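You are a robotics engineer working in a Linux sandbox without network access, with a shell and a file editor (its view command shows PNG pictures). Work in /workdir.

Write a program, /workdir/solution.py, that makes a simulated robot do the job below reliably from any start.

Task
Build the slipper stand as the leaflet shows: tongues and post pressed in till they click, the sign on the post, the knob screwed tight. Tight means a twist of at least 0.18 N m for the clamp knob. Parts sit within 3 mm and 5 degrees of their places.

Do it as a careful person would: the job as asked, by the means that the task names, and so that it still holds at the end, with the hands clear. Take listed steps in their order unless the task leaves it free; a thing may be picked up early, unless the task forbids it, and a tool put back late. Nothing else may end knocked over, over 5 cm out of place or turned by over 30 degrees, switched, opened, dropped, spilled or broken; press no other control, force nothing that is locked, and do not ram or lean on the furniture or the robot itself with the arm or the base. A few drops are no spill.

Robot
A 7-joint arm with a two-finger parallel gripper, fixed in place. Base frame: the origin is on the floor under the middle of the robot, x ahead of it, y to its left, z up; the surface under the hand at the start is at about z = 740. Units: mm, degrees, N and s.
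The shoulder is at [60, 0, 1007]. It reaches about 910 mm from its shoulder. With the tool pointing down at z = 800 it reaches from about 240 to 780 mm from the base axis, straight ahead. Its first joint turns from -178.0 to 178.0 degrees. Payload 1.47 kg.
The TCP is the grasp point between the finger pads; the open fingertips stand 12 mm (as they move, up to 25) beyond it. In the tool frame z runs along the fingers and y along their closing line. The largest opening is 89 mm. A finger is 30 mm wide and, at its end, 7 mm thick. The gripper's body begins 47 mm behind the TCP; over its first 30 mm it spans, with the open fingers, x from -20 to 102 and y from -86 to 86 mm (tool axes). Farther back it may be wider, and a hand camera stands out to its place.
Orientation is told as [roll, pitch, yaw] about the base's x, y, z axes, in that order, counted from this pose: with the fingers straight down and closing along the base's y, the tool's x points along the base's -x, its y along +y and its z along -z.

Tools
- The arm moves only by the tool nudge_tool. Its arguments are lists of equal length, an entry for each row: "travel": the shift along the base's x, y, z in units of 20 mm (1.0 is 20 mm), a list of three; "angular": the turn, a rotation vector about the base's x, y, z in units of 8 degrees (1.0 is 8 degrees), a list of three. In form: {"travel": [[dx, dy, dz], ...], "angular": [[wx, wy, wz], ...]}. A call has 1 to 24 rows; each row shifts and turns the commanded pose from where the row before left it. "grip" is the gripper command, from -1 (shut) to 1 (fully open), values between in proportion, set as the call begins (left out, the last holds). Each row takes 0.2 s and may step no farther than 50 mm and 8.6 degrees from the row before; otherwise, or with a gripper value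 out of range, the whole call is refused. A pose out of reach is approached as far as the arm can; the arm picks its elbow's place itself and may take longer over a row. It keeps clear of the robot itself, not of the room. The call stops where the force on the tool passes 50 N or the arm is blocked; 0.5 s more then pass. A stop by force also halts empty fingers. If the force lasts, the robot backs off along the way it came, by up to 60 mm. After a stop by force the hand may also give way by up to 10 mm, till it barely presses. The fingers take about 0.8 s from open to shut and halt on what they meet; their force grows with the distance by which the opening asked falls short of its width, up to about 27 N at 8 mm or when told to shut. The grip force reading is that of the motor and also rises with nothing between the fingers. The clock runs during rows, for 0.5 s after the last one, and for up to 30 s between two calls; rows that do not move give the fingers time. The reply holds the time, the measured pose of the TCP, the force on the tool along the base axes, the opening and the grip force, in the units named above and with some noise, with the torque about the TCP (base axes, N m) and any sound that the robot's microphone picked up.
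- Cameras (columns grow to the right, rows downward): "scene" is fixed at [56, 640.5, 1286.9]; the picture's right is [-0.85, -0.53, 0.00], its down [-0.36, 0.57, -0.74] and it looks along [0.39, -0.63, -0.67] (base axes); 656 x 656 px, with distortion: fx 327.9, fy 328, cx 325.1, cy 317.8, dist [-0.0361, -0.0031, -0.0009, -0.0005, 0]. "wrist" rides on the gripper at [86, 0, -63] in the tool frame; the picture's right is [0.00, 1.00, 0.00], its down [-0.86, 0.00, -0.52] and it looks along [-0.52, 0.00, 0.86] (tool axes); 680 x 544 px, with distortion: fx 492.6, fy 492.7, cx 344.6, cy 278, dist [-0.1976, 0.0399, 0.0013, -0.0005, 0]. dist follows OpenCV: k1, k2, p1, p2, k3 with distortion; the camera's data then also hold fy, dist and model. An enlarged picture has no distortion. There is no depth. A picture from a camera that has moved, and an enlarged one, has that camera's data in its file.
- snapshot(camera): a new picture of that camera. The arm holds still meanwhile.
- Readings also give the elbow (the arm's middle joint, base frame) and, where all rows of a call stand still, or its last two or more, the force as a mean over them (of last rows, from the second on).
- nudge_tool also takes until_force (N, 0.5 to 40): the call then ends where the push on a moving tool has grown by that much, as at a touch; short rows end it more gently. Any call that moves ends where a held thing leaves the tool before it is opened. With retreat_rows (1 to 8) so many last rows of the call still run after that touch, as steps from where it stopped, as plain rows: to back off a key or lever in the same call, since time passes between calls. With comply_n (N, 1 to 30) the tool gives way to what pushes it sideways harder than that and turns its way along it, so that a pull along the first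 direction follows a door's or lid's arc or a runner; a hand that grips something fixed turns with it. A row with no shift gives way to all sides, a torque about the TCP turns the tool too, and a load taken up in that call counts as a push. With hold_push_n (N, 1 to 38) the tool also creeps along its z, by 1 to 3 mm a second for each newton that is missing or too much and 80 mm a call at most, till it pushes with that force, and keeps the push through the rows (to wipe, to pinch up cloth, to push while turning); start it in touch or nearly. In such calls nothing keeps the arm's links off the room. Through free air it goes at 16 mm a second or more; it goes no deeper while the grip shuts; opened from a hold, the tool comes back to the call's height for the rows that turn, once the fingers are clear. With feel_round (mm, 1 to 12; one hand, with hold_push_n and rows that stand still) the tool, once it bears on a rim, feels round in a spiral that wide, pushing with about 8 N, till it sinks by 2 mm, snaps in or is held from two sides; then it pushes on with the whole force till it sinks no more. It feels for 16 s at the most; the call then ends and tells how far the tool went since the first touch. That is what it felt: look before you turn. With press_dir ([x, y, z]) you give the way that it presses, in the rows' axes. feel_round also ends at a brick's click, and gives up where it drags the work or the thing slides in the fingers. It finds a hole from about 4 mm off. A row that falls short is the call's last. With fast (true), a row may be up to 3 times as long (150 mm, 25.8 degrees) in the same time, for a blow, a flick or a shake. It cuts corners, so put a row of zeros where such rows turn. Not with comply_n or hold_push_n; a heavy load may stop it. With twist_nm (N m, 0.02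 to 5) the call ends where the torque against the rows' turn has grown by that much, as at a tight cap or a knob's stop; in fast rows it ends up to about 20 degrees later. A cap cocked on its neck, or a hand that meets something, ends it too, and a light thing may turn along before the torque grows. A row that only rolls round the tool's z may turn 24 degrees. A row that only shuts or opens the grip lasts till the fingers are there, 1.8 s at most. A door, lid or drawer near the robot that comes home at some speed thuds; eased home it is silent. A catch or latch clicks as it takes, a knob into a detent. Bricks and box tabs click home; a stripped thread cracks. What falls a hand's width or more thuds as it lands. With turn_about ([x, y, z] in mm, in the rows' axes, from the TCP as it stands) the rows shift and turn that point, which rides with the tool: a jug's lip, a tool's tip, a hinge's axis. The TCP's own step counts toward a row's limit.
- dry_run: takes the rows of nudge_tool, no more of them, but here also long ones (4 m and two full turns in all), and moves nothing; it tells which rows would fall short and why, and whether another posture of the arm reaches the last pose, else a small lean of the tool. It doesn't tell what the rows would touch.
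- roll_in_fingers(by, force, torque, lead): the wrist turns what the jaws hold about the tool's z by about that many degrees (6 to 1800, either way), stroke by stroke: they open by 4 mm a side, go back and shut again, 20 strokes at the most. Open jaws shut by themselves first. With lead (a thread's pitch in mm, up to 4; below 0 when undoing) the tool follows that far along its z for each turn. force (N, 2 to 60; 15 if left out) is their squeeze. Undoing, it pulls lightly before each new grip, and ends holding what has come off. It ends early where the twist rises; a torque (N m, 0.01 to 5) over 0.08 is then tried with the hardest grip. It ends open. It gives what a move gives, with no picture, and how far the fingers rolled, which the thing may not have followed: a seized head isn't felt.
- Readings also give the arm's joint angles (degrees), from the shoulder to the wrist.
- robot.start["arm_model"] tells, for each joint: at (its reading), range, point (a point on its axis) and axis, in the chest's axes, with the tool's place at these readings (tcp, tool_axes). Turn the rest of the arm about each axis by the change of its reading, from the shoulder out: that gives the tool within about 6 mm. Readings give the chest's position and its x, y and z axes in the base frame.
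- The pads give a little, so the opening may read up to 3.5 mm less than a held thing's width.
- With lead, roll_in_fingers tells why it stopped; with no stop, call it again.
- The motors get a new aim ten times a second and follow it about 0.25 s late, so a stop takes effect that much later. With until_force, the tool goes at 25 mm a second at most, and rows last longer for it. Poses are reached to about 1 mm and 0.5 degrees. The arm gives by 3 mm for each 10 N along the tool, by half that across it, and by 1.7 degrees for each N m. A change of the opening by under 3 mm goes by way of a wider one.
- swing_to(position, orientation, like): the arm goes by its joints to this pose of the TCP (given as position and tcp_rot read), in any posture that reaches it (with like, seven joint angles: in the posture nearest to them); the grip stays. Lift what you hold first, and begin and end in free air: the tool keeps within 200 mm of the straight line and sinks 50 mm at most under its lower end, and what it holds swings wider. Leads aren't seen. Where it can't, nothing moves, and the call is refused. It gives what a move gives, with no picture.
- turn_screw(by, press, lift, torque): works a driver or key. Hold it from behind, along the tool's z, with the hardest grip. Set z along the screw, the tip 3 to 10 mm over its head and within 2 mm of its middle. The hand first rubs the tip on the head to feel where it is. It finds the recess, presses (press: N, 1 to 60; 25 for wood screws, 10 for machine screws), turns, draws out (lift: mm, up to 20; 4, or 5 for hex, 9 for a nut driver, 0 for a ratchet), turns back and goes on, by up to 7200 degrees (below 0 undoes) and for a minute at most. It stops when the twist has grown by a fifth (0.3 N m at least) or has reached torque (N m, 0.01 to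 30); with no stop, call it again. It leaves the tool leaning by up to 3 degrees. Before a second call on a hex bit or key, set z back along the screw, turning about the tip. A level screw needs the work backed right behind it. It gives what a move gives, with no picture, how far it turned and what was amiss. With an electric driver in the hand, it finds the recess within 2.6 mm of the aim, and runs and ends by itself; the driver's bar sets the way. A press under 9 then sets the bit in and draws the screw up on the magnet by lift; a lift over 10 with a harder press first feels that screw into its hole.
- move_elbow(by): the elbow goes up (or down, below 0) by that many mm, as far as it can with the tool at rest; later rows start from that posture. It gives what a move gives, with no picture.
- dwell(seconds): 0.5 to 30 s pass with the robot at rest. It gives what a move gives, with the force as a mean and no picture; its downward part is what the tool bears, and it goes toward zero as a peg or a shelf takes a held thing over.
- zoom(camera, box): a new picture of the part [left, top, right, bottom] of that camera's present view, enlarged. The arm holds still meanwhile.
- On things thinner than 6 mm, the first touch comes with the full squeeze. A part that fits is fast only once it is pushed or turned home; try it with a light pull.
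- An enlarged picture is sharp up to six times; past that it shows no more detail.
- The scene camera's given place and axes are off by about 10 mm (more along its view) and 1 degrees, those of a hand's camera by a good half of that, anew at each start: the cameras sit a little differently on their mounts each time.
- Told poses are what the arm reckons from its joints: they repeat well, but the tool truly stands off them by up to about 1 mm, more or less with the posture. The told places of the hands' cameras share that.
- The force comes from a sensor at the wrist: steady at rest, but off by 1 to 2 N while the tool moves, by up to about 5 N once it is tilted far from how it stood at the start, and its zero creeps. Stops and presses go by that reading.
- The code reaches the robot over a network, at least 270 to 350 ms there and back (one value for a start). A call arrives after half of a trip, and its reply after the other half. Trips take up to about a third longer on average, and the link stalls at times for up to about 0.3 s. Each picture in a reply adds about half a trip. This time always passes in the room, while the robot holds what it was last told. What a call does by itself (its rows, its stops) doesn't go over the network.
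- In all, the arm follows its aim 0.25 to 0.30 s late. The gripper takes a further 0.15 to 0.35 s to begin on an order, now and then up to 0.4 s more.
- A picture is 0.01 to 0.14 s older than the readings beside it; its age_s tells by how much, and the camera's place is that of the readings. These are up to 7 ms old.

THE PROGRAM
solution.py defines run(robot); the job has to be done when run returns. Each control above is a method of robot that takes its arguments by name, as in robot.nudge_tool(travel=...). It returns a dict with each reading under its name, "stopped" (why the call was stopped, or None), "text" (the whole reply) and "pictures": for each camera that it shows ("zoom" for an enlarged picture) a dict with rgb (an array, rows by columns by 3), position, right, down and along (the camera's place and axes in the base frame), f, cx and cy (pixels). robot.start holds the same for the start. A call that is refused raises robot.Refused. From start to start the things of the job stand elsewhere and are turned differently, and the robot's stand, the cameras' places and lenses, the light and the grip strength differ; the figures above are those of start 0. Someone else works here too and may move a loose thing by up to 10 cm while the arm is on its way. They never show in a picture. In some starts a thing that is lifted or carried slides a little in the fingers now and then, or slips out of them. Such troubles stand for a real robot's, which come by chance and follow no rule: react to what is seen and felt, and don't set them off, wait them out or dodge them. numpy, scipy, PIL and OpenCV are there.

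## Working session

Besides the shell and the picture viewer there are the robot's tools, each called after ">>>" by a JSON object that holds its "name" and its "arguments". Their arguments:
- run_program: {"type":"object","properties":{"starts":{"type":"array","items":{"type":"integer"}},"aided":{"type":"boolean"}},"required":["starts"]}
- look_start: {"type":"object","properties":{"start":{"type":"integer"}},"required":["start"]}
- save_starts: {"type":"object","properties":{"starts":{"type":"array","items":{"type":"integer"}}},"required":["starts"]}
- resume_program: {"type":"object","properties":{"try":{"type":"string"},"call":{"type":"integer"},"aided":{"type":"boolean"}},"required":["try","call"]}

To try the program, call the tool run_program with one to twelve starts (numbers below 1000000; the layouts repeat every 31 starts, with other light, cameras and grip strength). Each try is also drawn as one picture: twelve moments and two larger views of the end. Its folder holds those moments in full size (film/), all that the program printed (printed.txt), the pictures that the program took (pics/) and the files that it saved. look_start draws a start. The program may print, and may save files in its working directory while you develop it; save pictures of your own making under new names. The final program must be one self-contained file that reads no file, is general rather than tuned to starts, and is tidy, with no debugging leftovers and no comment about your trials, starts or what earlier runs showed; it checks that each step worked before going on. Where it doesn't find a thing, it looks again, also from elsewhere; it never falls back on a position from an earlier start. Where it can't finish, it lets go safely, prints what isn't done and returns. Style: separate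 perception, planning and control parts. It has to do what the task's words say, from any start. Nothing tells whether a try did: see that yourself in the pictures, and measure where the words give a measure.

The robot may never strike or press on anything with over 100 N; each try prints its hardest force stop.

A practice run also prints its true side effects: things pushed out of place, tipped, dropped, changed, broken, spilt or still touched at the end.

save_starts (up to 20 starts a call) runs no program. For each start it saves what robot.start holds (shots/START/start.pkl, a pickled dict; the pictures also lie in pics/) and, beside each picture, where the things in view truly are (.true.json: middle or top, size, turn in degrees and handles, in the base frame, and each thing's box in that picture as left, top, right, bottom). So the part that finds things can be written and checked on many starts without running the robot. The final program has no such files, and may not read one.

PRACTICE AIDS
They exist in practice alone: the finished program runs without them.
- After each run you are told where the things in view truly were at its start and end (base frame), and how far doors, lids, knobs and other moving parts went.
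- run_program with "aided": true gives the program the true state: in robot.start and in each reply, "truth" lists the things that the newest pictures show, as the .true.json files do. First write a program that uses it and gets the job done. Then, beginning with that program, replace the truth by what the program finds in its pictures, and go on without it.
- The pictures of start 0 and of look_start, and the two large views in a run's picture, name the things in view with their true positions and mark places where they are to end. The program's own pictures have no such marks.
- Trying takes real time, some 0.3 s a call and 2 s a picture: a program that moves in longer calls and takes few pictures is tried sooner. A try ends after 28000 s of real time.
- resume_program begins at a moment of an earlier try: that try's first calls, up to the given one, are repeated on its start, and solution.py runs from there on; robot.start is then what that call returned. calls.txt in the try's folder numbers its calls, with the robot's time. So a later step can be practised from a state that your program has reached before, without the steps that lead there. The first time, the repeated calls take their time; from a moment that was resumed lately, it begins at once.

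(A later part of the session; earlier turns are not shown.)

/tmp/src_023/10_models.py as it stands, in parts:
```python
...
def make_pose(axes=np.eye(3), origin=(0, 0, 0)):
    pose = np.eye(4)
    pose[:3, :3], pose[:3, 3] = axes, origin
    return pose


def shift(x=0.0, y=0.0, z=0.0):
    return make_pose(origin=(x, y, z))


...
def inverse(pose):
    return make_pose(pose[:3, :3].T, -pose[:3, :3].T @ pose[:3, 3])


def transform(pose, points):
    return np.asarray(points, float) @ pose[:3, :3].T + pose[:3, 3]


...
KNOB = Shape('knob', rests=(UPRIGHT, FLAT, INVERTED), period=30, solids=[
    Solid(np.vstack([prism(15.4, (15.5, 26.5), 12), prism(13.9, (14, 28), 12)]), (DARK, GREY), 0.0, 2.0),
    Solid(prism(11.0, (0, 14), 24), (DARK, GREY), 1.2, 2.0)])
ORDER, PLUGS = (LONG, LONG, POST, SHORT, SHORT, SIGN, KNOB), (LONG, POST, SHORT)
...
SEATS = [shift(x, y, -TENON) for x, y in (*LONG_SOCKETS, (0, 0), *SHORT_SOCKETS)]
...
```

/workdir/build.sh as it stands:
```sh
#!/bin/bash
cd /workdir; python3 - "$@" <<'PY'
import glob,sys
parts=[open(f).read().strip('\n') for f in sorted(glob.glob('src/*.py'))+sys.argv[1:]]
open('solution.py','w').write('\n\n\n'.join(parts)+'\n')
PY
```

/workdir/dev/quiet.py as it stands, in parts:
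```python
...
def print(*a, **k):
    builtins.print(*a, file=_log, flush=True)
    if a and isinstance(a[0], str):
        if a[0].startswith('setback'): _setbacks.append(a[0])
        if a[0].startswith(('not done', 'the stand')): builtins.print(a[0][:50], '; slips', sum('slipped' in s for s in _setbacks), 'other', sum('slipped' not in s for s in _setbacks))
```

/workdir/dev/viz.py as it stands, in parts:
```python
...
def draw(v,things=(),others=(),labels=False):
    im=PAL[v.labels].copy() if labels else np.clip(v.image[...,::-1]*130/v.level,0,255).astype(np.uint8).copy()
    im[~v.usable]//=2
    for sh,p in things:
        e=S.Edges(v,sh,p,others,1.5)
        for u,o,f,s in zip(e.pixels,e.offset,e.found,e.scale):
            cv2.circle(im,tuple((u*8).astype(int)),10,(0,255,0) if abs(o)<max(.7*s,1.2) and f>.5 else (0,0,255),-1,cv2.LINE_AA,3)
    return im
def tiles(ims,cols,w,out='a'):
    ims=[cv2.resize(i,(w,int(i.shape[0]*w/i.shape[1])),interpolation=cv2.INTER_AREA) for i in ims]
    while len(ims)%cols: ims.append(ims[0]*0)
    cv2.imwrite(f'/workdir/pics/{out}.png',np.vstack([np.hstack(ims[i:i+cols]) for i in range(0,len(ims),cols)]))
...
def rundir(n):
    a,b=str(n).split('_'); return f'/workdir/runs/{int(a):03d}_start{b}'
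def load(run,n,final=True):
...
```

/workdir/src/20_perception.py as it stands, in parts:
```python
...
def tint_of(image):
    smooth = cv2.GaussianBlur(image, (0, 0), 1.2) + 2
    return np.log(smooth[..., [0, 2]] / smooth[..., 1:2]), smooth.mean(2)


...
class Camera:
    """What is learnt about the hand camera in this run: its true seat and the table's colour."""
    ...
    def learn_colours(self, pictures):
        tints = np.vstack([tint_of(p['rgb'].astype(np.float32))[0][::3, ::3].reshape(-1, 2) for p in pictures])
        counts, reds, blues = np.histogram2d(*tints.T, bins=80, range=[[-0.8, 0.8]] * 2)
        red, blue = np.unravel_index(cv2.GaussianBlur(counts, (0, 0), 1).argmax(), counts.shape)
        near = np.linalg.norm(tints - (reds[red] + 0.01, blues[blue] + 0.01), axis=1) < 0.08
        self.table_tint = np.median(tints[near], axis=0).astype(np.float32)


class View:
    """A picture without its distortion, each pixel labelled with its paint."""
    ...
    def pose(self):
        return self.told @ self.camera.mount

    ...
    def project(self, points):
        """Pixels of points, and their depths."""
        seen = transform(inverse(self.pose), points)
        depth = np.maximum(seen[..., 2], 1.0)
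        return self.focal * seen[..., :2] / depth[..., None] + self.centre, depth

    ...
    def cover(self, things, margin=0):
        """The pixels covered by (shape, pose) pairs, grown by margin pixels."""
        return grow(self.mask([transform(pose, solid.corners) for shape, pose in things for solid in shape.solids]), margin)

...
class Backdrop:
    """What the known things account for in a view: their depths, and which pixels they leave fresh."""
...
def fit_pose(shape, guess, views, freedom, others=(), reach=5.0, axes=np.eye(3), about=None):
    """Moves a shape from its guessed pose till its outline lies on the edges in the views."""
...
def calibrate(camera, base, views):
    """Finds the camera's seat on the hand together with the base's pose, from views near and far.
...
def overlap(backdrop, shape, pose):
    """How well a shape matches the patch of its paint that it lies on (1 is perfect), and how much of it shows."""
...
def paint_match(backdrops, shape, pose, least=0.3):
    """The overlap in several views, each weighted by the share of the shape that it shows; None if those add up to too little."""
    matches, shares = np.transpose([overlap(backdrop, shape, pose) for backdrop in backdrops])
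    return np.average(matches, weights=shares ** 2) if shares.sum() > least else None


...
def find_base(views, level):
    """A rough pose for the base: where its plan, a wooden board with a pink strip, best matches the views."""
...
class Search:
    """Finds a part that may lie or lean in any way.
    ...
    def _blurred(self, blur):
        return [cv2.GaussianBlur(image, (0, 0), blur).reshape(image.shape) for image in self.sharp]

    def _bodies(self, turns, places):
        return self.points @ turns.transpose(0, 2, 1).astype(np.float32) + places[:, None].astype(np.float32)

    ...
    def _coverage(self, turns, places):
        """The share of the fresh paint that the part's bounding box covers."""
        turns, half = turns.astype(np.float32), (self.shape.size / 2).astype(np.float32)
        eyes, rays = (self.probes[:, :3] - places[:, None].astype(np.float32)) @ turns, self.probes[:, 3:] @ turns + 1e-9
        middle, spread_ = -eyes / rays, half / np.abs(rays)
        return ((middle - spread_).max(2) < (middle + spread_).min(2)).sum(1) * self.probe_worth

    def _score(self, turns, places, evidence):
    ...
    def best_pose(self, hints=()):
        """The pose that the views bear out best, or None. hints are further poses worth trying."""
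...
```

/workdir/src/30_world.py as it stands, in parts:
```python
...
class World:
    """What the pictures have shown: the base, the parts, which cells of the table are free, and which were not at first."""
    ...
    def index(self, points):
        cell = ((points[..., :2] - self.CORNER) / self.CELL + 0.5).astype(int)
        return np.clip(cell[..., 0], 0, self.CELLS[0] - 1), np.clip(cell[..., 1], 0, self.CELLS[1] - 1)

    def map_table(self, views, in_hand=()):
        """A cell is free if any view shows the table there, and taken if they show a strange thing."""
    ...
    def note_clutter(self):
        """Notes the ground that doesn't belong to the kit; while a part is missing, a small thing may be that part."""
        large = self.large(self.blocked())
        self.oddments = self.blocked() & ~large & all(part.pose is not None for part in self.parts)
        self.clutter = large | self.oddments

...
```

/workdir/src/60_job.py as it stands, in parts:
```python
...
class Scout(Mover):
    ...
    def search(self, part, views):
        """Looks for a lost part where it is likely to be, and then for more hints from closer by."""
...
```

```bash
cd /workdir && sed -n 300,600p src/20_perception.py; ls runs/031_start2006/pics | grep png | sed -n 78,100p | tr '\n' ' '; awk '$4=="snapshot"{print $1}' runs/031_start2006/calls.txt | sed -n 55,80p | tr '\n' ' '; ls runs/031_start2006/pics | grep png | head -5
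```

```text
    Each view may be off by the arm's own small error. Returns the pose and how many views bore it out.
    """
    prior = np.zeros((12, 12))
    prior[:6, :6] = stiffness((20, 20, 5, 0.02, 0.02, 20), np.eye(3))
    prior[6:, 6:] = stiffness((6, 6, 9, 0.7, 0.7, 0.7), np.eye(3))
    step, about = np.zeros(12), base[:3, 3]
    camera.mount = np.eye(4)
    for reach in (12.0, 4.0, 2.0):
        system, target, good = prior.copy(), -prior @ step, 0
        pose = twist(step[:6], about) @ base
        for view in views:
            rough = fit_pose(BASE, pose, [view], (10, 10, 6, 0.5, 0.5, 3), reach=reach)
            if rough.seen < 0.2 or rough.agreement < 0.7:
                continue
            edges = Edges(view, BASE, rough.pose, (), 1.2)
            drift = transform(pose @ inverse(rough.pose), edges.points) - edges.points
            on_arm = -edges.jacobian(view.eye) @ np.kron(np.eye(2), view.pose[:3, :3])
            jacobian = np.column_stack([on_arm, edges.jacobian(about), on_arm, edges.offset - (edges.gradient() * drift).sum(1)])
            normal = jacobian.T * edges.weights(1.2) @ jacobian
            normal = normal[6:, 6:] - normal[6:, :6] @ np.linalg.solve(normal[:6, :6] + stiffness(ARM_ERROR, np.eye(3)), normal[:6, 6:])
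            system, target, good = system + normal[:12, :12], target + normal[:12, 12], good + 1
        step += np.linalg.solve(system, target)
        camera.mount = twist(step[6:])
    for view in views:
        view.mask_fingers()
    return twist(step[:6], about) @ base, good


def overlap(backdrop, shape, pose):
    """How well a shape matches the patch of its paint that it lies on (1 is perfect), and how much of it shows."""
    view = backdrop.view
    depths = view.depths(shape, pose)
    body = np.isfinite(depths)
    showing = body & view.usable & ~grow(body & (backdrop.depths < depths - 2), 2)
    painted = np.zeros_like(body)
    for solid in shape.solids:
        painted |= view.mask([transform(pose, solid.corners)]) & view.paints(solid.paints or PAINTS[1:])
    painted &= ~view.paints(shape.inks)
    for mark in shape.marks:
        if mark.normal @ (transform(inverse(pose), view.eye) - mark.corners[0]) > 0:
            painted |= grow(view.mask([transform(pose, mark.corners)]), 2) & (view.labels != TABLE)
    scale = view.focal / np.linalg.norm(transform(pose, shape.middle) - view.eye)
    rim = (cv2.distanceTransform((~body).astype(np.uint8), cv2.DIST_L2, 3) < 6 * scale) & ~body
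    spill = rim & backdrop.fresh & view.paints(shape.paints)
    in_frame = np.mean(np.abs(view.project(transform(pose, shape.skin))[0] / view.centre - 1).max(1) < 1)
    return (painted & showing).sum() / max(1, (showing | spill).sum()), in_frame * showing.sum() / max(1, body.sum())


def paint_match(backdrops, shape, pose, least=0.3):
    """The overlap in several views, each weighted by the share of the shape that it shows; None if those add up to too little."""
    matches, shares = np.transpose([overlap(backdrop, shape, pose) for backdrop in backdrops])
    return np.average(matches, weights=shares ** 2) if shares.sum() > least else None


def patches(backdrop, paints):
    """The outlines of the fresh patches of these paints."""
    mask = (backdrop.view.paints(paints) & backdrop.fresh).astype(np.uint8)
    mask = cv2.morphologyEx(cv2.morphologyEx(mask, cv2.MORPH_OPEN, disc(1)), cv2.MORPH_CLOSE, disc(2))
    mask = cv2.morphologyEx(mask, cv2.MORPH_OPEN, disc(3))
    contours = cv2.findContours(mask, cv2.RETR_EXTERNAL, cv2.CHAIN_APPROX_NONE)[0]
    return [contour[:, 0].astype(float) for contour in contours if len(contour) > 30]


def footprint(points):
    """Centre, length, width and bearing of the least rectangle round some points."""
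    centre, (length, width), angle = cv2.minAreaRect(points[:, :2].astype(np.float32))
    return (np.array(centre), length, width, angle) if length >= width else (np.array(centre), width, length, angle + 90)


def find_base(views, level):
    """A rough pose for the base: where its plan, a wooden board with a pink strip, best matches the views."""
    cell, corner, top = 4.0, np.array([100.0, -800.0]), level + BASE.size[2]
    grid = np.dstack([*(np.indices((230, 400)) * cell + corner[:, None, None]), np.full((230, 400), top)])
    votes = np.zeros((3, 230, 400), np.float32)
    for view in views:
        pixels, depth = view.project(grid)
        seen = sample(np.where(view.usable, view.labels, OTHER).astype(np.uint8) + 1, pixels, cv2.INTER_NEAREST)
        votes += [(seen == paint + 1) & (depth > 20) for paint in (TABLE, WOOD, PINK)]
    table, wood, pink = votes / np.maximum(votes.sum(0), 1)
    around = np.moveaxis(np.indices((85, 85)) - 42, 0, -1) * cell
    best = (0.45, None)
    for heading in range(0, 360, 4):
        x, y = np.moveaxis(around @ turn('z', heading)[:2, :2], -1, 0)
        strip, board = (np.abs(x) < 100) & (np.abs(y + 64) < 7), (np.abs(x) < 120) & (np.abs(y) < 75)
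        rim = (np.abs(x) < 135) & (np.abs(y) < 90) & ~board
        match = sum(cv2.filter2D(image, -1, (weight * zone / zone.sum()).astype(np.float32), borderType=cv2.BORDER_CONSTANT)
                    for image, zone, weight in ((wood - table, board & ~strip, 0.6), (table - wood, rim, 0.25), (pink, strip, 0.25)))
        if match.max() > best[0]:
            place = np.array(np.unravel_index(match.argmax(), match.shape)) * cell + corner
            best = (match.max(), shift(*place, top) @ turn('z', heading))
    return best[1]


def part_guesses(backdrop, shape, level):
    """Poses for a part in its usual rest, from patches that look about as large as it would there."""
    view, lying = backdrop.view, resting(shape, shape.rests[0], level)
    z = transform(lying, shape.middle)[2]
    painted = np.vstack([solid.corners for solid in shape.solids if solid.paints == shape.paints])
    for pixels in patches(backdrop, shape.paints):
        centre, length, width, angle = footprint(view.on_level(pixels, z))
        if length > 1.5 * shape.size.max() + 30 or np.hypot(*centre) > 1100:
            continue
        for flip in (0, 15) if shape is KNOB else (0, 180):
            pose = shift(*centre) @ turn('z', angle + flip) @ lying
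            model = footprint(view.on_level(view.project(transform(pose, painted))[0], z))
            if 0.75 < length / model[1] < 1.25 and 0.6 < width / model[2] < 1.5:
                yield shift(*(centre - model[0])) @ pose


def distinct(shape, poses, spacing):
    """The poses whose middles are apart from those of all earlier ones."""
    kept = []
    for pose in poses:
        if all(gap(pose, other, shape.middle)[0] > spacing for other in kept):
            kept.append(pose)
    return kept


def detect(backdrops, shape, level):
    """All places where the views show this shape whole and in its usual rest on the table, the surest first."""
    def shows(backdrop, pose):
        return backdrop.view.shows(transform(pose, shape.corners)).all()

    poses, others = [], backdrops[0].things
    for backdrop in backdrops:
        for guess in part_guesses(backdrop, shape, level):
            fit = fit_pose(shape, guess, [backdrop.view], ON_TABLE, others, reach=7.0)
            new = all(gap(fit.pose, pose)[0] > 4 or gap(fit.pose, pose)[1] > 20 for pose in poses)
            if new and shows(backdrop, fit.pose) and fit.seen > 0.55 and fit.agreement > 0.5:
                if overlap(backdrop, shape, fit.pose)[0] > 0.65:
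                    poses.append(fit.pose)
    rated = []
    for pose in poses:
        showing = [backdrop for backdrop in backdrops if shows(backdrop, pose)]
        fit = fit_pose(shape, pose, [backdrop.view for backdrop in showing], ON_TABLE, others, reach=3.0)
        rated.append(((paint_match(showing, shape, fit.pose) or 0) + 0.5 * fit.agreement, fit.pose))
    return distinct(shape, [pose for _, pose in sorted(rated, key=lambda entry: -entry[0])], 35)


class Search:
    """Finds a part that may lie or lean in any way.

    Random poses climb towards where the part's edges fall on its paint and on edges of the pictures,
    where it accounts for the most of the fresh paint, and where something bears it.
    """

    def __init__(self, shape, backdrops, world):
        self.shape, self.backdrops, self.world = shape, backdrops, world
        self.ground, self.random = world.ground(), np.random.default_rng(0)
        solids = [solid for solid in shape.solids if solid.paints]
        palette = sorted({solid.paints for solid in solids})
        points = np.vstack([solid.edges[:, 0] for solid in solids]) - shape.middle
        layers = np.concatenate([[palette.index(solid.paints)] * len(solid.edges) for solid in solids])
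        chosen = self.random.choice(len(points), 80, replace=False)
        self.points, self.layers = points[chosen].astype(np.float32), layers[chosen]
        self.sharp = [np.dstack([self._evidence(backdrop, paints) for paints in palette]) for backdrop in backdrops]
        self.fresh, self.stale = (np.vstack([self._sightings(backdrop, fresh) for backdrop in backdrops]) for fresh in (True, False))
        self.probes = self.random.permutation(self.fresh)[:120].astype(np.float32)
        due = np.prod(np.sort(shape.size)[1:]) * 3 * (backdrops[0].view.focal / 380) ** 2
        self.probe_worth = len(self.fresh) / max(len(self.probes), 1) / np.clip(len(self.fresh), 0.5 * due, 1.5 * due)

    @staticmethod
    def _evidence(backdrop, paints):
        view = backdrop.view
        painted = view.paints(paints)
        smooth = cv2.GaussianBlur(view.image, (0, 0), 1.2) / view.level
        slope = np.sqrt(sum(cv2.Sobel(smooth, -1, *order, scale=0.125) ** 2 for order in ((1, 0), (0, 1))).sum(2))
        edge = np.clip(slope / 0.04 - 0.3, 0, 1) * ~backdrop.outlines
        near_fresh, near = grow(painted & backdrop.fresh, 2), grow(painted, 2)
        return np.where(near, 0.15 + 0.6 * near_fresh + 0.6 * edge, -1).astype(np.float32)

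    def _sightings(self, backdrop, fresh):
        """The rays, as eye and direction, on which the part's paint shows over ground that is free of clutter."""
        view, world = backdrop.view, self.world
        painted = view.paints(self.shape.paints) & view.usable & (backdrop.fresh == fresh)
        pixels = np.argwhere(cv2.morphologyEx(painted.astype(np.uint8), cv2.MORPH_OPEN, disc(3)))[:, ::-1]
        pixels = pixels[~grow(world.clutter, 3)[world.index(view.on_level(pixels, world.level))]]
        return np.hstack([np.tile(view.eye, (len(pixels), 1)), view.rays(pixels)])

    def _blurred(self, blur):
        return [cv2.GaussianBlur(image, (0, 0), blur).reshape(image.shape) for image in self.sharp]

    def _bodies(self, turns, places):
        return self.points @ turns.transpose(0, 2, 1).astype(np.float32) + places[:, None].astype(np.float32)

    def _clearance(self, bodies):
        return (bodies[..., 2] - self.ground[self.world.index(bodies)]).min(1)

    def _coverage(self, turns, places):
        """The share of the fresh paint that the part's bounding box covers."""
        turns, half = turns.astype(np.float32), (self.shape.size / 2).astype(np.float32)
        eyes, rays = (self.probes[:, :3] - places[:, None].astype(np.float32)) @ turns, self.probes[:, 3:] @ turns + 1e-9
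        middle, spread_ = -eyes / rays, half / np.abs(rays)
        return ((middle - spread_).max(2) < (middle + spread_).min(2)).sum(1) * self.probe_worth

    def _score(self, turns, places, evidence):
        bodies = self._bodies(turns, places)
        total, count = 0.0, 0.7 * len(self.points)
        for backdrop, image in zip(self.backdrops, evidence):
            pixels, depth = backdrop.view.project(bodies)
            at = tuple(np.clip(pixels[..., 1 - k] + 0.5, 0, image.shape[k] - 1).astype(int) for k in (0, 1))
            showing = backdrop.view.usable[at] & (depth < backdrop.depths[at] + 4)
            total, count = total + (image[(*at, self.layers)] * showing).sum(1), count + showing.sum(1)
        clearance, astray = self._clearance(bodies), self.world.clutter[self.world.index(bodies)].mean(1)
        doubt = 0.008 * np.minimum(np.abs(clearance), 15) - 0.02 * np.minimum(clearance + 3, 0) + 3 * np.maximum(astray - 0.5, 0)
        return total / count + 0.7 * self._coverage(turns, places) - doubt

    def _seeds(self, count):
        """Random poses that stand on the ground and cover a pixel of the part's paint."""
        random, sightings = self.random, np.vstack([self.fresh, self.stale[::12]])
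        eyes, rays = np.split(random.choice(sightings, count), 2, axis=1)
        faces = Rotation.from_matrix(np.array([UPRIGHT, INVERTED, FLAT, FLAT, ON_EDGE])[random.integers(5, size=count), :3, :3])
        angles = np.column_stack([random.uniform(0, 360, count), random.exponential(16, count), random.uniform(0, 360, count)])
        turns = (Rotation.from_euler('zxz', angles, degrees=True) * faces).as_matrix()
        bodies = self._bodies(turns, np.zeros((count, 3)))
        anchors = bodies[np.arange(count)[:, None], random.integers(len(self.points), size=(count, 2))].mean(1)
        z = self.world.level + random.uniform(0, 30, count) + anchors[:, 2] - bodies[..., 2].min(1)
        places = eyes + rays * ((z - eyes[:, 2]) / np.minimum(rays[:, 2], -0.05))[:, None] - anchors
        places[:, 2] -= self._clearance(self._bodies(turns, places))
        return turns, places

    def _climb(self, turns, places, evidence, strides):
        """Moves each pose by random steps that better its score; returns them with the best first."""
        count, levers = len(turns), np.sqrt((self.points ** 2).sum(1).mean() - (self.points ** 2).mean(0))
        for stride in strides:
            noise = self.random.normal(0, stride, (count, 14, 6)) * (self.random.random((count, 14, 6)) < 0.5)
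            noise[:, 0] = 0
            turns = np.repeat(turns, 14, axis=0) @ Rotation.from_rotvec(noise[..., 3:].reshape(-1, 3) / levers).as_matrix()
            places = (places[:, None] + noise[..., :3]).reshape(-1, 3)
            scores = self._score(turns, places, evidence)
            best = scores.reshape(count, 14).argmax(1) + 14 * np.arange(count)
            best = best[np.argsort(-scores[best])]
            turns, places = turns[best], places[best]
        return turns, places

    def candidates(self):
        """Poses that match the views, best first."""
        if not len(self.fresh) + len(self.stale):
            return []
        turns, places = self._seeds(24000)
        evidence = self._blurred(5.0)
        best = np.argsort(-self._score(turns, places, evidence))[:140]
        turns, places = self._climb(turns[best], places[best], evidence, np.geomspace(9, 3, 14))
        mistakable = [turn('y', 180)] if self.shape in PLUGS else [turn('x', angle) for angle in (90, 180, 270)]
        turns = np.vstack([turns[:45]] + [turns[:15] @ other[:3, :3] for other in mistakable])
        places = np.vstack([places[:45]] + [places[:15]] * len(mistakable))
        turns, places = self._climb(turns, places, self._blurred(1.5), np.geomspace(4, 0.4, 22))
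        return [make_pose(axes, place) @ shift(*-self.shape.middle) for axes, place in zip(turns, places)]

    def best_pose(self, hints=()):
        """The pose that the views bear out best, or None. hints are further poses worth trying."""
        shape, views, others = self.shape, [backdrop.view for backdrop in self.backdrops], self.backdrops[0].things
        guesses = []
        for pose in self.candidates():
            if all(unlike(shape, pose, other) for other in guesses) and len(guesses) < 6:
                guesses.append(pose)
        rated, evidence = [], self._blurred(1.0)
        for guess in [*guesses, *hints]:
            fits = [(fit_pose(shape, guess, views, FREELY, others, reach=3.0), 0.0)]
            flat = laid_flat(shape, fits[0][0].pose, self.ground[self.world.index(transform(guess, shape.middle))])
            if np.abs(transform(flat, shape.corners) - transform(fits[0][0].pose, shape.corners)).max() < 9:
                fits.append((fit_pose(shape, flat, views, ON_TABLE, others, reach=3.0), 0.06))
            for fit, favour in fits:
                match = paint_match(self.backdrops, shape, fit.pose, least=1.2) or 0
                score = self._score(fit.pose[None, :3, :3], transform(fit.pose, shape.middle)[None], evidence)[0]
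                if match > 0.65 and match + fit.support > (1.35 if shape in PLUGS else 1.55) and score > 0.4:
                    rated.append((match + score + 0.5 * fit.agreement + favour, fit.pose))
        return max(rated, key=lambda entry: entry[0])[1] if rated else None


def unlike(shape, one, other):
    """Whether two poses of a part differ by more than a fit would mend."""
    corners = transform(other, shape.corners)
    return all(np.abs(transform(one @ alike, shape.corners) - corners).max() > 6 for alike in shape.alike)


def word_upright(backdrops, pose):
    """Whether the sign's word stands upright at this pose: its middle, the two Ps, is heavier at the top."""
    x, z = np.meshgrid(np.arange(-36, 36, 0.5), np.arange(6, 30, 0.5))
    verdict = 0.0
    for backdrop, side in itertools.product(backdrops, (1, -1)):
        view, face = backdrop.view, transform(pose, np.dstack([x, np.full_like(x, side * SIGN.size[1] / 2), z]))
        facing = side * pose[:3, 1] @ unit(view.eye - face.mean((0, 1)))
        pixels, depth = view.project(face)
        if facing > 0.15 and view.shows(face.reshape(-1, 3)).all():
            showing = sample(backdrop.depths, pixels, cv2.INTER_NEAREST) > depth
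            green = sample(view.image, pixels)[..., 1]
            ink = (green > np.mean(np.percentile(green, (20, 90)))) & showing
            middle, ends = ink & (np.abs(x) < 8), ink & (np.abs(x) >= 8)
            if middle.any() and ends.any():
                verdict += facing * showing[np.abs(x) < 8].mean() ** 3 * (z[middle].mean() - z[ends].mean())
    return verdict >= 0
308_wrist.png 316_wrist.png 322_wrist.png 333_wrist.png 335_wrist.png 349_wrist.png 353_wrist.png 357_wrist.png 359_wrist.png 361_wrist.png 364_wrist.png 367_wrist.png 374_wrist.png 377_wrist.png 380_wrist.png 382_wrist.png 386_wrist.png 390_wrist.png 394_wrist.png 399_wrist.png 405_wrist.png 410_wrist.png 414_wrist.png 320 327 330 333 335 339 342 346 351 357 362 365 367 369 371 373 375 377 379 384 386 388 390 392 394 396 000_scene.png
000_wrist.png
005_wrist.png
007_wrist.png
009_wrist.png
```

```bash
cd /workdir && python3 - <<'E'
import glob,re
calls=[l.split() for l in open('runs/031_start2006/calls.txt')]
snaps=[int(c[0]) for c in calls if c[-1]=='snapshot']
pics=sorted(glob.glob('runs/031_start2006/pics/*_wrist.png'),key=lambda p:int(re.search(r'(\d+)_wrist',p).group(1)))[1:]
print(len(snaps),len(pics))
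for s,p in zip(snaps,pics):
    if 270<s<400: print(s,p[-14:],end='; ')
E
cat dev/tile.py; cat dev/v.py; head -3 runs/031_start2006/calls.txt
```

```text
261 261
274 /316_wrist.png; 280 /322_wrist.png; 290 /333_wrist.png; 292 /335_wrist.png; 303 /349_wrist.png; 307 /353_wrist.png; 311 /357_wrist.png; 313 /359_wrist.png; 315 /361_wrist.png; 318 /364_wrist.png; 320 /367_wrist.png; 327 /374_wrist.png; 330 /377_wrist.png; 333 /380_wrist.png; 335 /382_wrist.png; 339 /386_wrist.png; 342 /390_wrist.png; 346 /394_wrist.png; 351 /399_wrist.png; 357 /405_wrist.png; 362 /410_wrist.png; 365 /414_wrist.png; 367 /416_wrist.png; 369 /418_wrist.png; 371 /420_wrist.png; 373 /422_wrist.png; 375 /424_wrist.png; 377 /426_wrist.png; 379 /428_wrist.png; 384 /433_wrist.png; 386 /435_wrist.png; 388 /437_wrist.png; 390 /439_wrist.png; 392 /441_wrist.png; 394 /444_wrist.png; 396 /446_wrist.png; 399 /449_wrist.png; import sys,cv2,numpy as np
# usage: tile.py out cols width files...
out,cols,w=sys.argv[1],int(sys.argv[2]),int(sys.argv[3])
ims=[]
for f in sys.argv[4:]:
    i=cv2.imread(f); i=cv2.resize(i,(w,int(i.shape[0]*w/i.shape[1])),interpolation=cv2.INTER_AREA)
    i=cv2.convertScaleAbs(i,alpha=min(2.2,235/np.percentile(i,99)))
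    cv2.putText(i,f.split('/')[-1][:-4],(3,12),0,.45,(0,255,255),1); ims.append(i)
h=max(i.shape[0] for i in ims)
ims=[cv2.copyMakeBorder(i,0,h-i.shape[0],0,0,0) for i in ims]
while len(ims)%cols: ims.append(ims[0]*0)
cv2.imwrite('/workdir/pics/'+out+'.png',np.vstack([np.hstack(ims[i:i+cols]) for i in range(0,len(ims),cols)]))
# usage: v.py run cols width n[l] ...   (l = labels)
from viz import *
run,cols,w=sys.argv[1],int(sys.argv[2]),int(sys.argv[3]); ims=[]
for a in sys.argv[4:]:
    v=load(run,int(a.rstrip('lr'))); im=draw(v) if a.endswith('r') else show(v,a.endswith('l')); cv2.putText(im,a,(5,25),0,.9,(0,255,255),2); ims.append(im)
tiles(ims,cols,w)
1 2.0 s swing_to
2 4.0 s swing_to
3 6.1 s swing_to
```

```bash
cd /workdir && P=runs/031_start2006/pics; python3 dev/tile.py k2006 3 500 $P/349_wrist.png $P/374_wrist.png $P/377_wrist.png $P/380_wrist.png $P/382_wrist.png $P/386_wrist.png; cat $P/349_wrist.json; cat dev/viz.py
```

```text
{"position": [586.7, -14.5, 1145.3], "right": [0.5182, -0.8552, 0.0117], "down": [-0.7402, -0.4415, 0.5071], "along": [-0.4286, -0.2713, -0.8618], "f": 492.6, "cx": 344.6, "cy": 278.0, "fy": 492.7, "dist": [-0.1976, 0.0399, 0.0013, -0.0005, 0], "model": "radial", "age_s": 0.039}import numpy as np, cv2, pickle, json, sys
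sys.path.insert(0,'/workdir')
import solution as S
np.set_printoptions(suppress=True,precision=2,linewidth=200)
PAL=np.array([[60,110,60],[230,230,230],[60,150,210],[200,120,255],[230,120,30],[20,20,220],[0,255,255],[120,120,120],[0,0,0]],np.uint8)
def tool_of(o): return S.make_pose(S.Rotation.from_euler('xyz',o['tcp_rot'],degrees=True).as_matrix()@np.diag([-1.,1,-1]),o['position'])
def draw(v,things=(),others=(),labels=False):
    im=PAL[v.labels].copy() if labels else np.clip(v.image[...,::-1]*130/v.level,0,255).astype(np.uint8).copy()
    im[~v.usable]//=2
    for sh,p in things:
        e=S.Edges(v,sh,p,others,1.5)
        for u,o,f,s in zip(e.pixels,e.offset,e.found,e.scale):
            cv2.circle(im,tuple((u*8).astype(int)),10,(0,255,0) if abs(o)<max(.7*s,1.2) and f>.5 else (0,0,255),-1,cv2.LINE_AA,3)
    return im
def tiles(ims,cols,w,out='a'):
    ims=[cv2.resize(i,(w,int(i.shape[0]*w/i.shape[1])),interpolation=cv2.INTER_AREA) for i in ims]
    while len(ims)%cols: ims.append(ims[0]*0)
    cv2.imwrite(f'/workdir/pics/{out}.png',np.vstack([np.hstack(ims[i:i+cols]) for i in range(0,len(ims),cols)]))
NAMES={'base':'stand base','long tongue':'long tongue','short tongue':'short tongue','post':'stand post','sign':'sign','knob':'knob'}
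SH={s.name:s for s in (S.BASE,S.LONG,S.SHORT,S.POST,S.SIGN,S.KNOB)}
import glob
def rundir(n):
    a,b=str(n).split('_'); return f'/workdir/runs/{int(a):03d}_start{b}'
def load(run,n,final=True):
    d=pickle.load(open(f'{rundir(run)}/v{n:03d}.pkl','rb')); cam=S.Camera(); cam.mount=d['mount']; cam.table_tint=d['tint']
    if d['tint'] is None:
        for f in sorted(glob.glob(f'{rundir(run)}/v*.pkl')):
            e=pickle.load(open(f,'rb'))
            if e['tint'] is not None: cam.table_tint=e['tint']; break
        else: cam.learn_colours([d['pic']])
    v=S.View(cam,d['pic'],tool_of(dict(tcp_rot=d['rot'],position=d['pos'])),d['w']); v.d=d
    v.things=[(SH[n],p) for n,p in d['things']]; v.load=[(SH[d['held']],v.tool@d['in_hand'])] if d['held'] else []
    return v
def show(v,labels=False):
    im=draw(v,labels=labels); al=v.things+v.load
    for t in al:
        e=S.Edges(v,t[0],t[1],[o for o in al if o is not t],1.5)
        for u,o,f,s in zip(e.pixels,e.offset,e.found,e.scale):
            cv2.circle(im,tuple((u*8).astype(int)),10,(0,255,0) if abs(o)<max(.7*s,1.2) and f>.5 else (0,0,255),-1,cv2.LINE_AA,3)
    return im
```

View /workdir/pics/k2006.png

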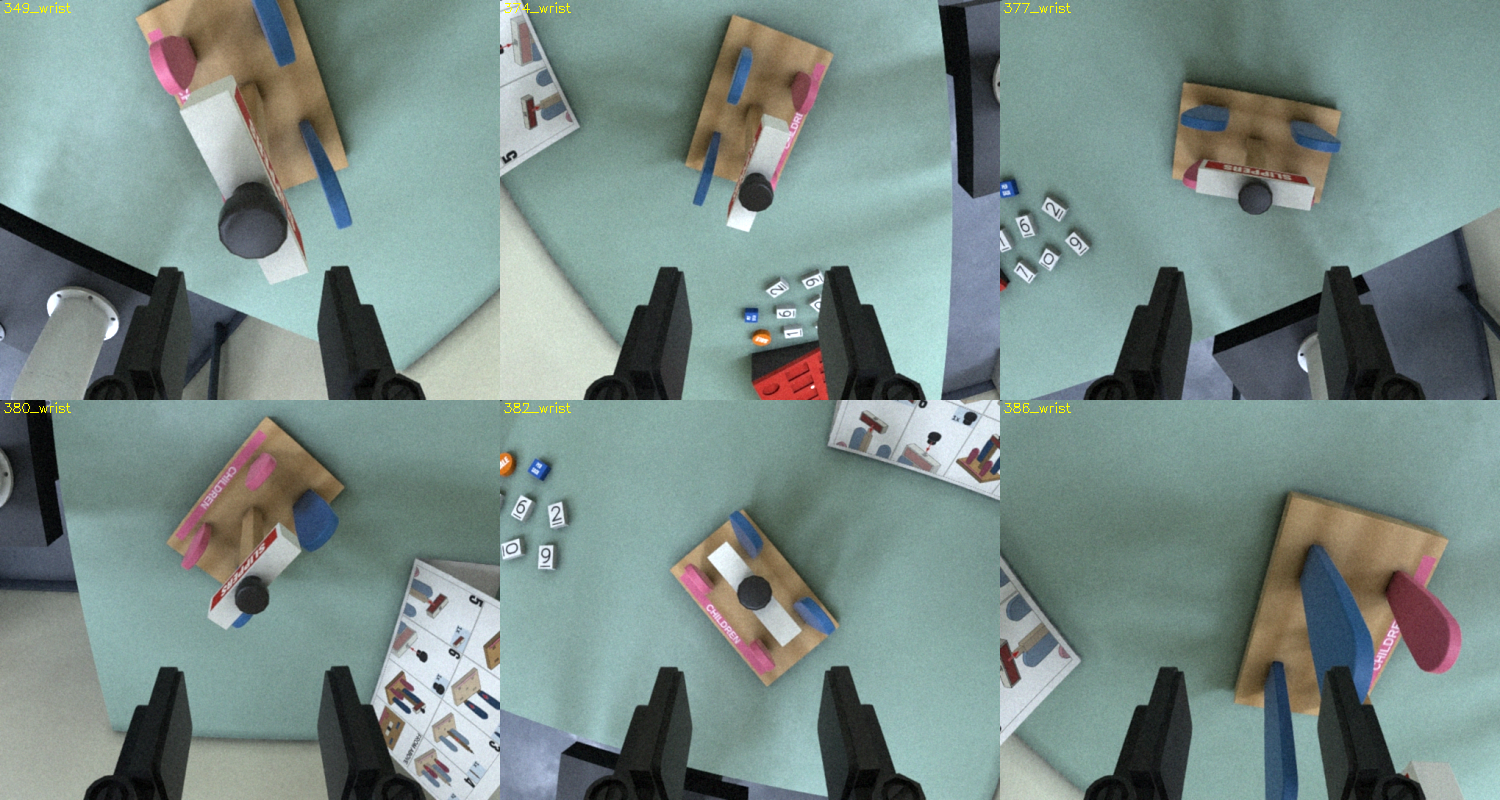

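```bash
cd /workdir/dev && cat > plain.py <<'E'
# offline access to a plain run's pictures
from viz import *
import re
def pics(run):
    return sorted(glob.glob(f'{rundir(run)}/pics/*_wrist.png'),key=lambda p:int(re.search(r'(\d+)_wrist',p).group(1)))[1:]
def pic(f):
    d=json.load(open(f[:-4]+'.json')); d['rgb']=cv2.imread(f)[...,::-1].copy(); return d
def view(cam,f,w=88.8):
    d=pic(f); ax=np.column_stack([d['right'],d['down'],d['along']]); told=S.make_pose(S.Rotation.from_matrix(ax).as_matrix(),d['position'])
    return S.View(cam,d,told@S.inverse(S.CAMERA_IN_TOOL),w)
def setup(run):
    P=pics(run); cam=S.Camera(); cam.learn_colours([pic(f) for f in P[:6]])
    V=[view(cam,f) for f in P[:10]]
    b=S.find_base(V[:6],740.); b=S.fit_pose(S.BASE,b,V[:6],S.ON_TABLE,reach=12.).pose
    b,good=S.calibrate(cam,b,V)
    return cam,b,P
E
cat > t_k6.py <<'E'
from plain import *
cam,b,P=setup('31_2006'); print(b,cam.table_tint,cam.mount)
ims=[]
for n in (349,374,377,380,382):
    v=view(cam,f'{rundir("31_2006")}/pics/{n}_wrist.png',60)
    things=[(S.BASE,b)]+[(s,b@t) for s,t in zip(S.ORDER[:-1],S.SEATS)]
    k=b@S.SEATS[-1]
    f=S.fit_pose(S.KNOB,k,[v],S.SEATED,things,5.0,about=k[:3,3]); g=S.fit_pose(S.KNOB,k,[v],S.FREELY,things,5.0,about=k[:3,3])
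    m=v.cover([(S.KNOB,g.pose)]); tint,light=S.tint_of(v.image)
    print(n,f.agreement,f.support,(S.inverse(k)@f.pose)[:3,3],g.agreement,(S.inverse(k)@g.pose)[:3,3],np.bincount(v.labels[m],minlength=9),np.median(tint[m]-cam.table_tint,0),np.percentile(light[m]/v.level,(10,50,90,99)), S.overlap(S.Backdrop(v,things),S.KNOB,g.pose))
    u=v.project(k[:3,3])[0].astype(int)
    for l in (False,True):
        im=draw(v,[(S.KNOB,f.pose)],things,labels=l); ims.append(im[u[1]-100:u[1]+100,u[0]-100:u[0]+100])
tiles(ims[::2]+ims[1::2],5,300)
E
OMP_NUM_THREADS=1 python3 t_k6.py
```

```text
[[ -0.6    0.8    0.   514.33]
 [ -0.8   -0.6    0.   -59.55]
 [  0.    -0.     1.   766.34]
 [  0.     0.     0.     1.  ]] [-0.21 -0.03] [[ 1.   -0.01 -0.    0.69]
 [ 0.01  1.   -0.   -2.37]
 [ 0.    0.    1.   -3.31]
 [ 0.    0.    0.    1.  ]]
349 0.8684211 1.0 [-0.33  0.44 -0.23] 0.82051283 [ 0.12  0.56 -0.97] [ 306   20   13    1    0    0    0 2847 4766] [0.15 0.09] [0.25 0.44 0.6  0.77] (np.float64(0.9560564089649962), np.float64(0.9974852257009933))
374 0.8684211 1.0 [ 0.39  0.03 -0.14] 0.9736842 [-1.89 -0.65 -4.52] [  75    3    3   24    0    0    0  167 1759] [0.18 0.01] [0.28 0.31 0.51 0.78] (np.float64(0.9459459459459459), np.float64(0.9290989660265879))
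377 0.9077223 0.9759041 [ 0.04  0.33 -0.1 ] 0.9285714 [-0.38 -1.35 -5.08] [ 102    0    0    0    0    0    0  525 1289] [0.15 0.09] [0.28 0.43 0.55 0.71] (np.float64(0.9458885941644563), np.float64(0.9838204592901879))
380 0.9736842 1.0 [-0.51 -0.32 -0.22] 1.0 [ 1.17  0.31 -3.65] [ 108    9    0    0   12    0    0  174 1744] [0.17 0.01] [0.28 0.32 0.53 0.83] (np.float64(0.9344608879492601), np.float64(0.9242794333170493))
382 1.0 1.0 [-0.02  0.09 -0.02] 1.0 [ 0.1   0.19 -2.29] [   0    3   93    0    0    0    0  223 1517] [0.18 0.05] [0.3  0.35 0.53 0.78] (np.float64(0.9477124183006536), np.float64(1.0))
```

View /workdir/pics/a.png

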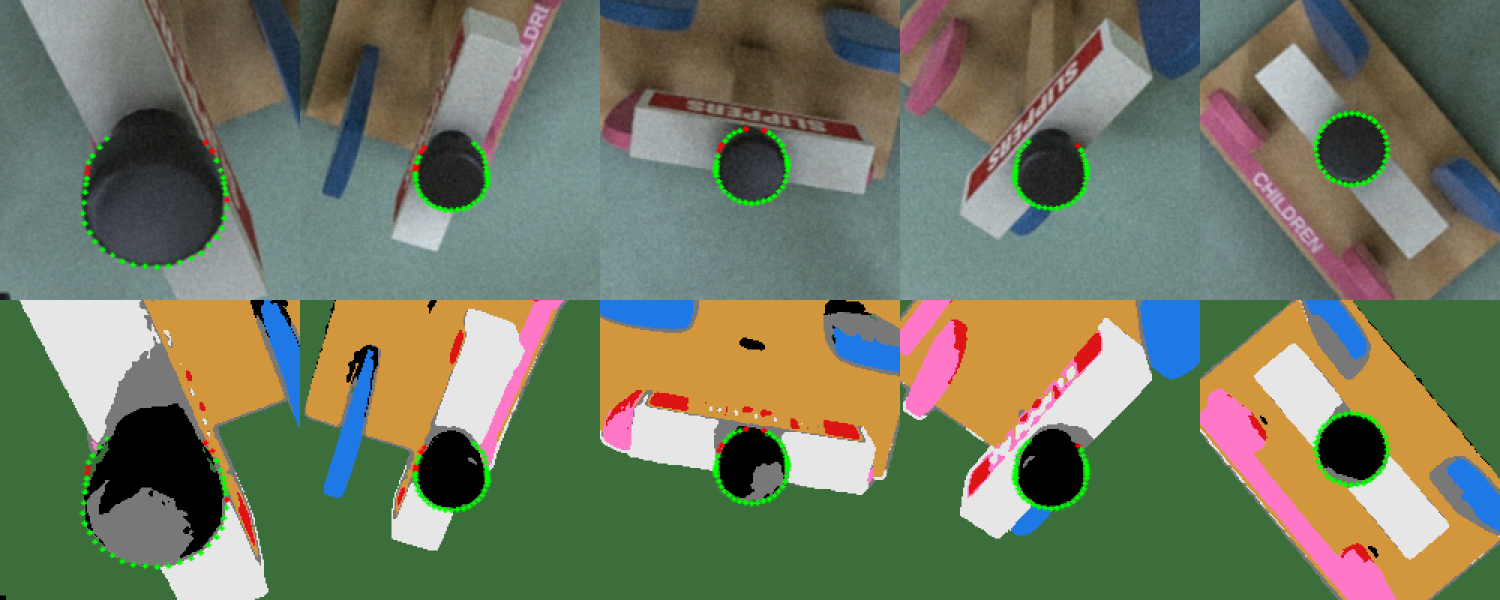

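```bash
cd /workdir/dev && cat > t_k7.py <<'E'
from plain import *
cam,b,P=setup('31_2006')
R=rundir("31_2006")
w=S.World(b[2,3]-26); w.base=b
for p,s in zip(w.parts[:-1],S.SEATS): p.seat=s.copy()
w.map_table([view(cam,f) for f in P[:10]]); w.note_clutter()
w.map_table([view(cam,f'{R}/pics/{n}_wrist.png',60) for n in (353,357,359,361,364,367)])
V=[view(cam,f'{R}/pics/{n}_wrist.png',60) for n in (374,377,380,382)]
k=w.parts[-1]; B=[S.Backdrop(v,w.things(but=[k])) for v in V]
s=S.Search(S.KNOB,B,w); ev=s._blurred(1.0)
for h in (0,8,16):
    g=b@S.SEATS[-1]@S.shift(z=h)
    f=S.fit_pose(S.KNOB,g,V,S.FREELY,B[0].things,reach=3.0)
    T,Pl=f.pose[None,:3,:3],S.transform(f.pose,S.KNOB.middle)[None]
    print(h,(S.inverse(b@S.SEATS[-1])@f.pose)[:3,3],f.agreement,f.support,S.paint_match(B,S.KNOB,f.pose,least=1.2),'score',s._score(T,Pl,ev),'cov',s._coverage(T,Pl),'astray',w.clutter[w.index(s._bodies(T,Pl))].mean(),len(s.fresh))
print(s.best_pose([b@S.SEATS[-1]]))
E
OMP_NUM_THREADS=1 python3 t_k7.py; cd ..; cat dev/quiet.py; ./build.sh dev/hooks.py dev/quiet.py
```

```text
0 [-0.63 -0.6  -1.64] 0.9557396 0.9941142 0.9419502306078406 score [0.1] cov [0.04] astray 0.0 11130
8 [ 0.3  -0.5   6.46] 0.5293007 0.7097441 0.832317070676764 score [0.05] cov [0.04] astray 0.0 11130
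16 [-0.1  -0.48 15.73] 0.3764435 0.6161684 0.6973645855967527 score [0.01] cov [0.04] astray 0.0 11130
None
import builtins
_log = open('log.txt', 'w'); _setbacks = []
def print(*a, **k):
    builtins.print(*a, file=_log, flush=True)
    if a and isinstance(a[0], str):
        if a[0].startswith('setback'): _setbacks.append(a[0])
        if a[0].startswith(('not done', 'the stand')): builtins.print(a[0][:50], '; slips', sum('slipped' in s for s in _setbacks), 'other', sum('slipped' not in s for s in _setbacks))
```

```bash
cd /workdir && tail -5 solution.py | cut -c1-150 && ls -la solution.py runs | tail -5 && cp runs/031_start2006/solution.py /tmp/sol_031.py && wc -l /tmp/sol_031.py
```

```text
def print(*a, **k):
    builtins.print(*a, file=_log, flush=True)
    if a and isinstance(a[0], str):
        if a[0].startswith('setback'): _setbacks.append(a[0])
        if a[0].startswith(('not done', 'the stand')): builtins.print(a[0][:50], '; slips', sum('slipped' in s for s in _setbacks), 'other', sum('slip
drwxr-xr-x   4 agent agent  4096 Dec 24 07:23 031_start2007
drwxr-xr-x   4 agent agent  4096 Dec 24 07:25 031_start2008
drwxr-xr-x   4 agent agent  4096 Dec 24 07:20 031_start2009
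drwxr-xr-x   4 agent agent  4096 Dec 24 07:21 031_start2010
drwxr-xr-x   4 agent agent  4096 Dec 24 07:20 031_start2011
2353 /tmp/sol_031.py
```

>>> {"name": "run_program", "arguments": {"starts": [2006], "aided": true}}

```text
start 2006: the program ran to its end; ended at 2420 s after 1108 calls; force stops 0; side effects: none; picture: runs/032_start2006/film.png
truly, at the start (base frame, mm): slipper stand base middle [513.0, -59.0, 753.0], turned -127.0 degrees; slipper sign middle [489.0, -313.0, 758.0], turned 175.0 degrees; short tongue middle [622.0, -377.0, 746.0], turned -83.0 degrees; short tongue middle [709.0, 129.0, 746.0], turned -99.0 degrees; long tongue middle [721.0, 225.0, 746.0], turned -101.0 degrees; long tongue middle [668.0, -256.0, 746.0], turned -93.0 degrees; stand post middle [722.0, -42.0, 749.0], turned 162.0 degrees; clamp knob middle [321.0, 84.0, 754.0], turned 82.0 degrees
truly, at the end (base frame, mm): slipper stand base middle [513.0, -60.0, 753.0], turned -127.0 degrees; slipper sign middle [513.0, -59.0, 974.0], turned -126.0 degrees; short tongue middle [519.0, 18.0, 815.0], turned -128.0 degrees; short tongue middle [440.0, -87.0, 815.0], turned -128.0 degrees; long tongue middle [586.0, -32.0, 840.0], turned -128.0 degrees; stand post middle [513.0, -60.0, 876.0], turned -127.0 degrees; clamp knob middle [513.0, -60.0, 1006.0], turned 48.0 degrees; small nine tile middle [500.0, 305.0, 749.0], turned -78.0 degrees; small zero tile middle [500.0, 380.0, 749.0], turned -155.0 degrees; small two tile middle [575.0, 305.0, 749.0], turned -65.0 degrees; small seven tile middle [500.0, 450.0, 749.0], turned -70.0 degrees; small six tile middle [575.0, 380.0, 749.0], turned -105.0 degrees
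not done: mounting the knob, tightening the knob ; slips 0 other 12
```

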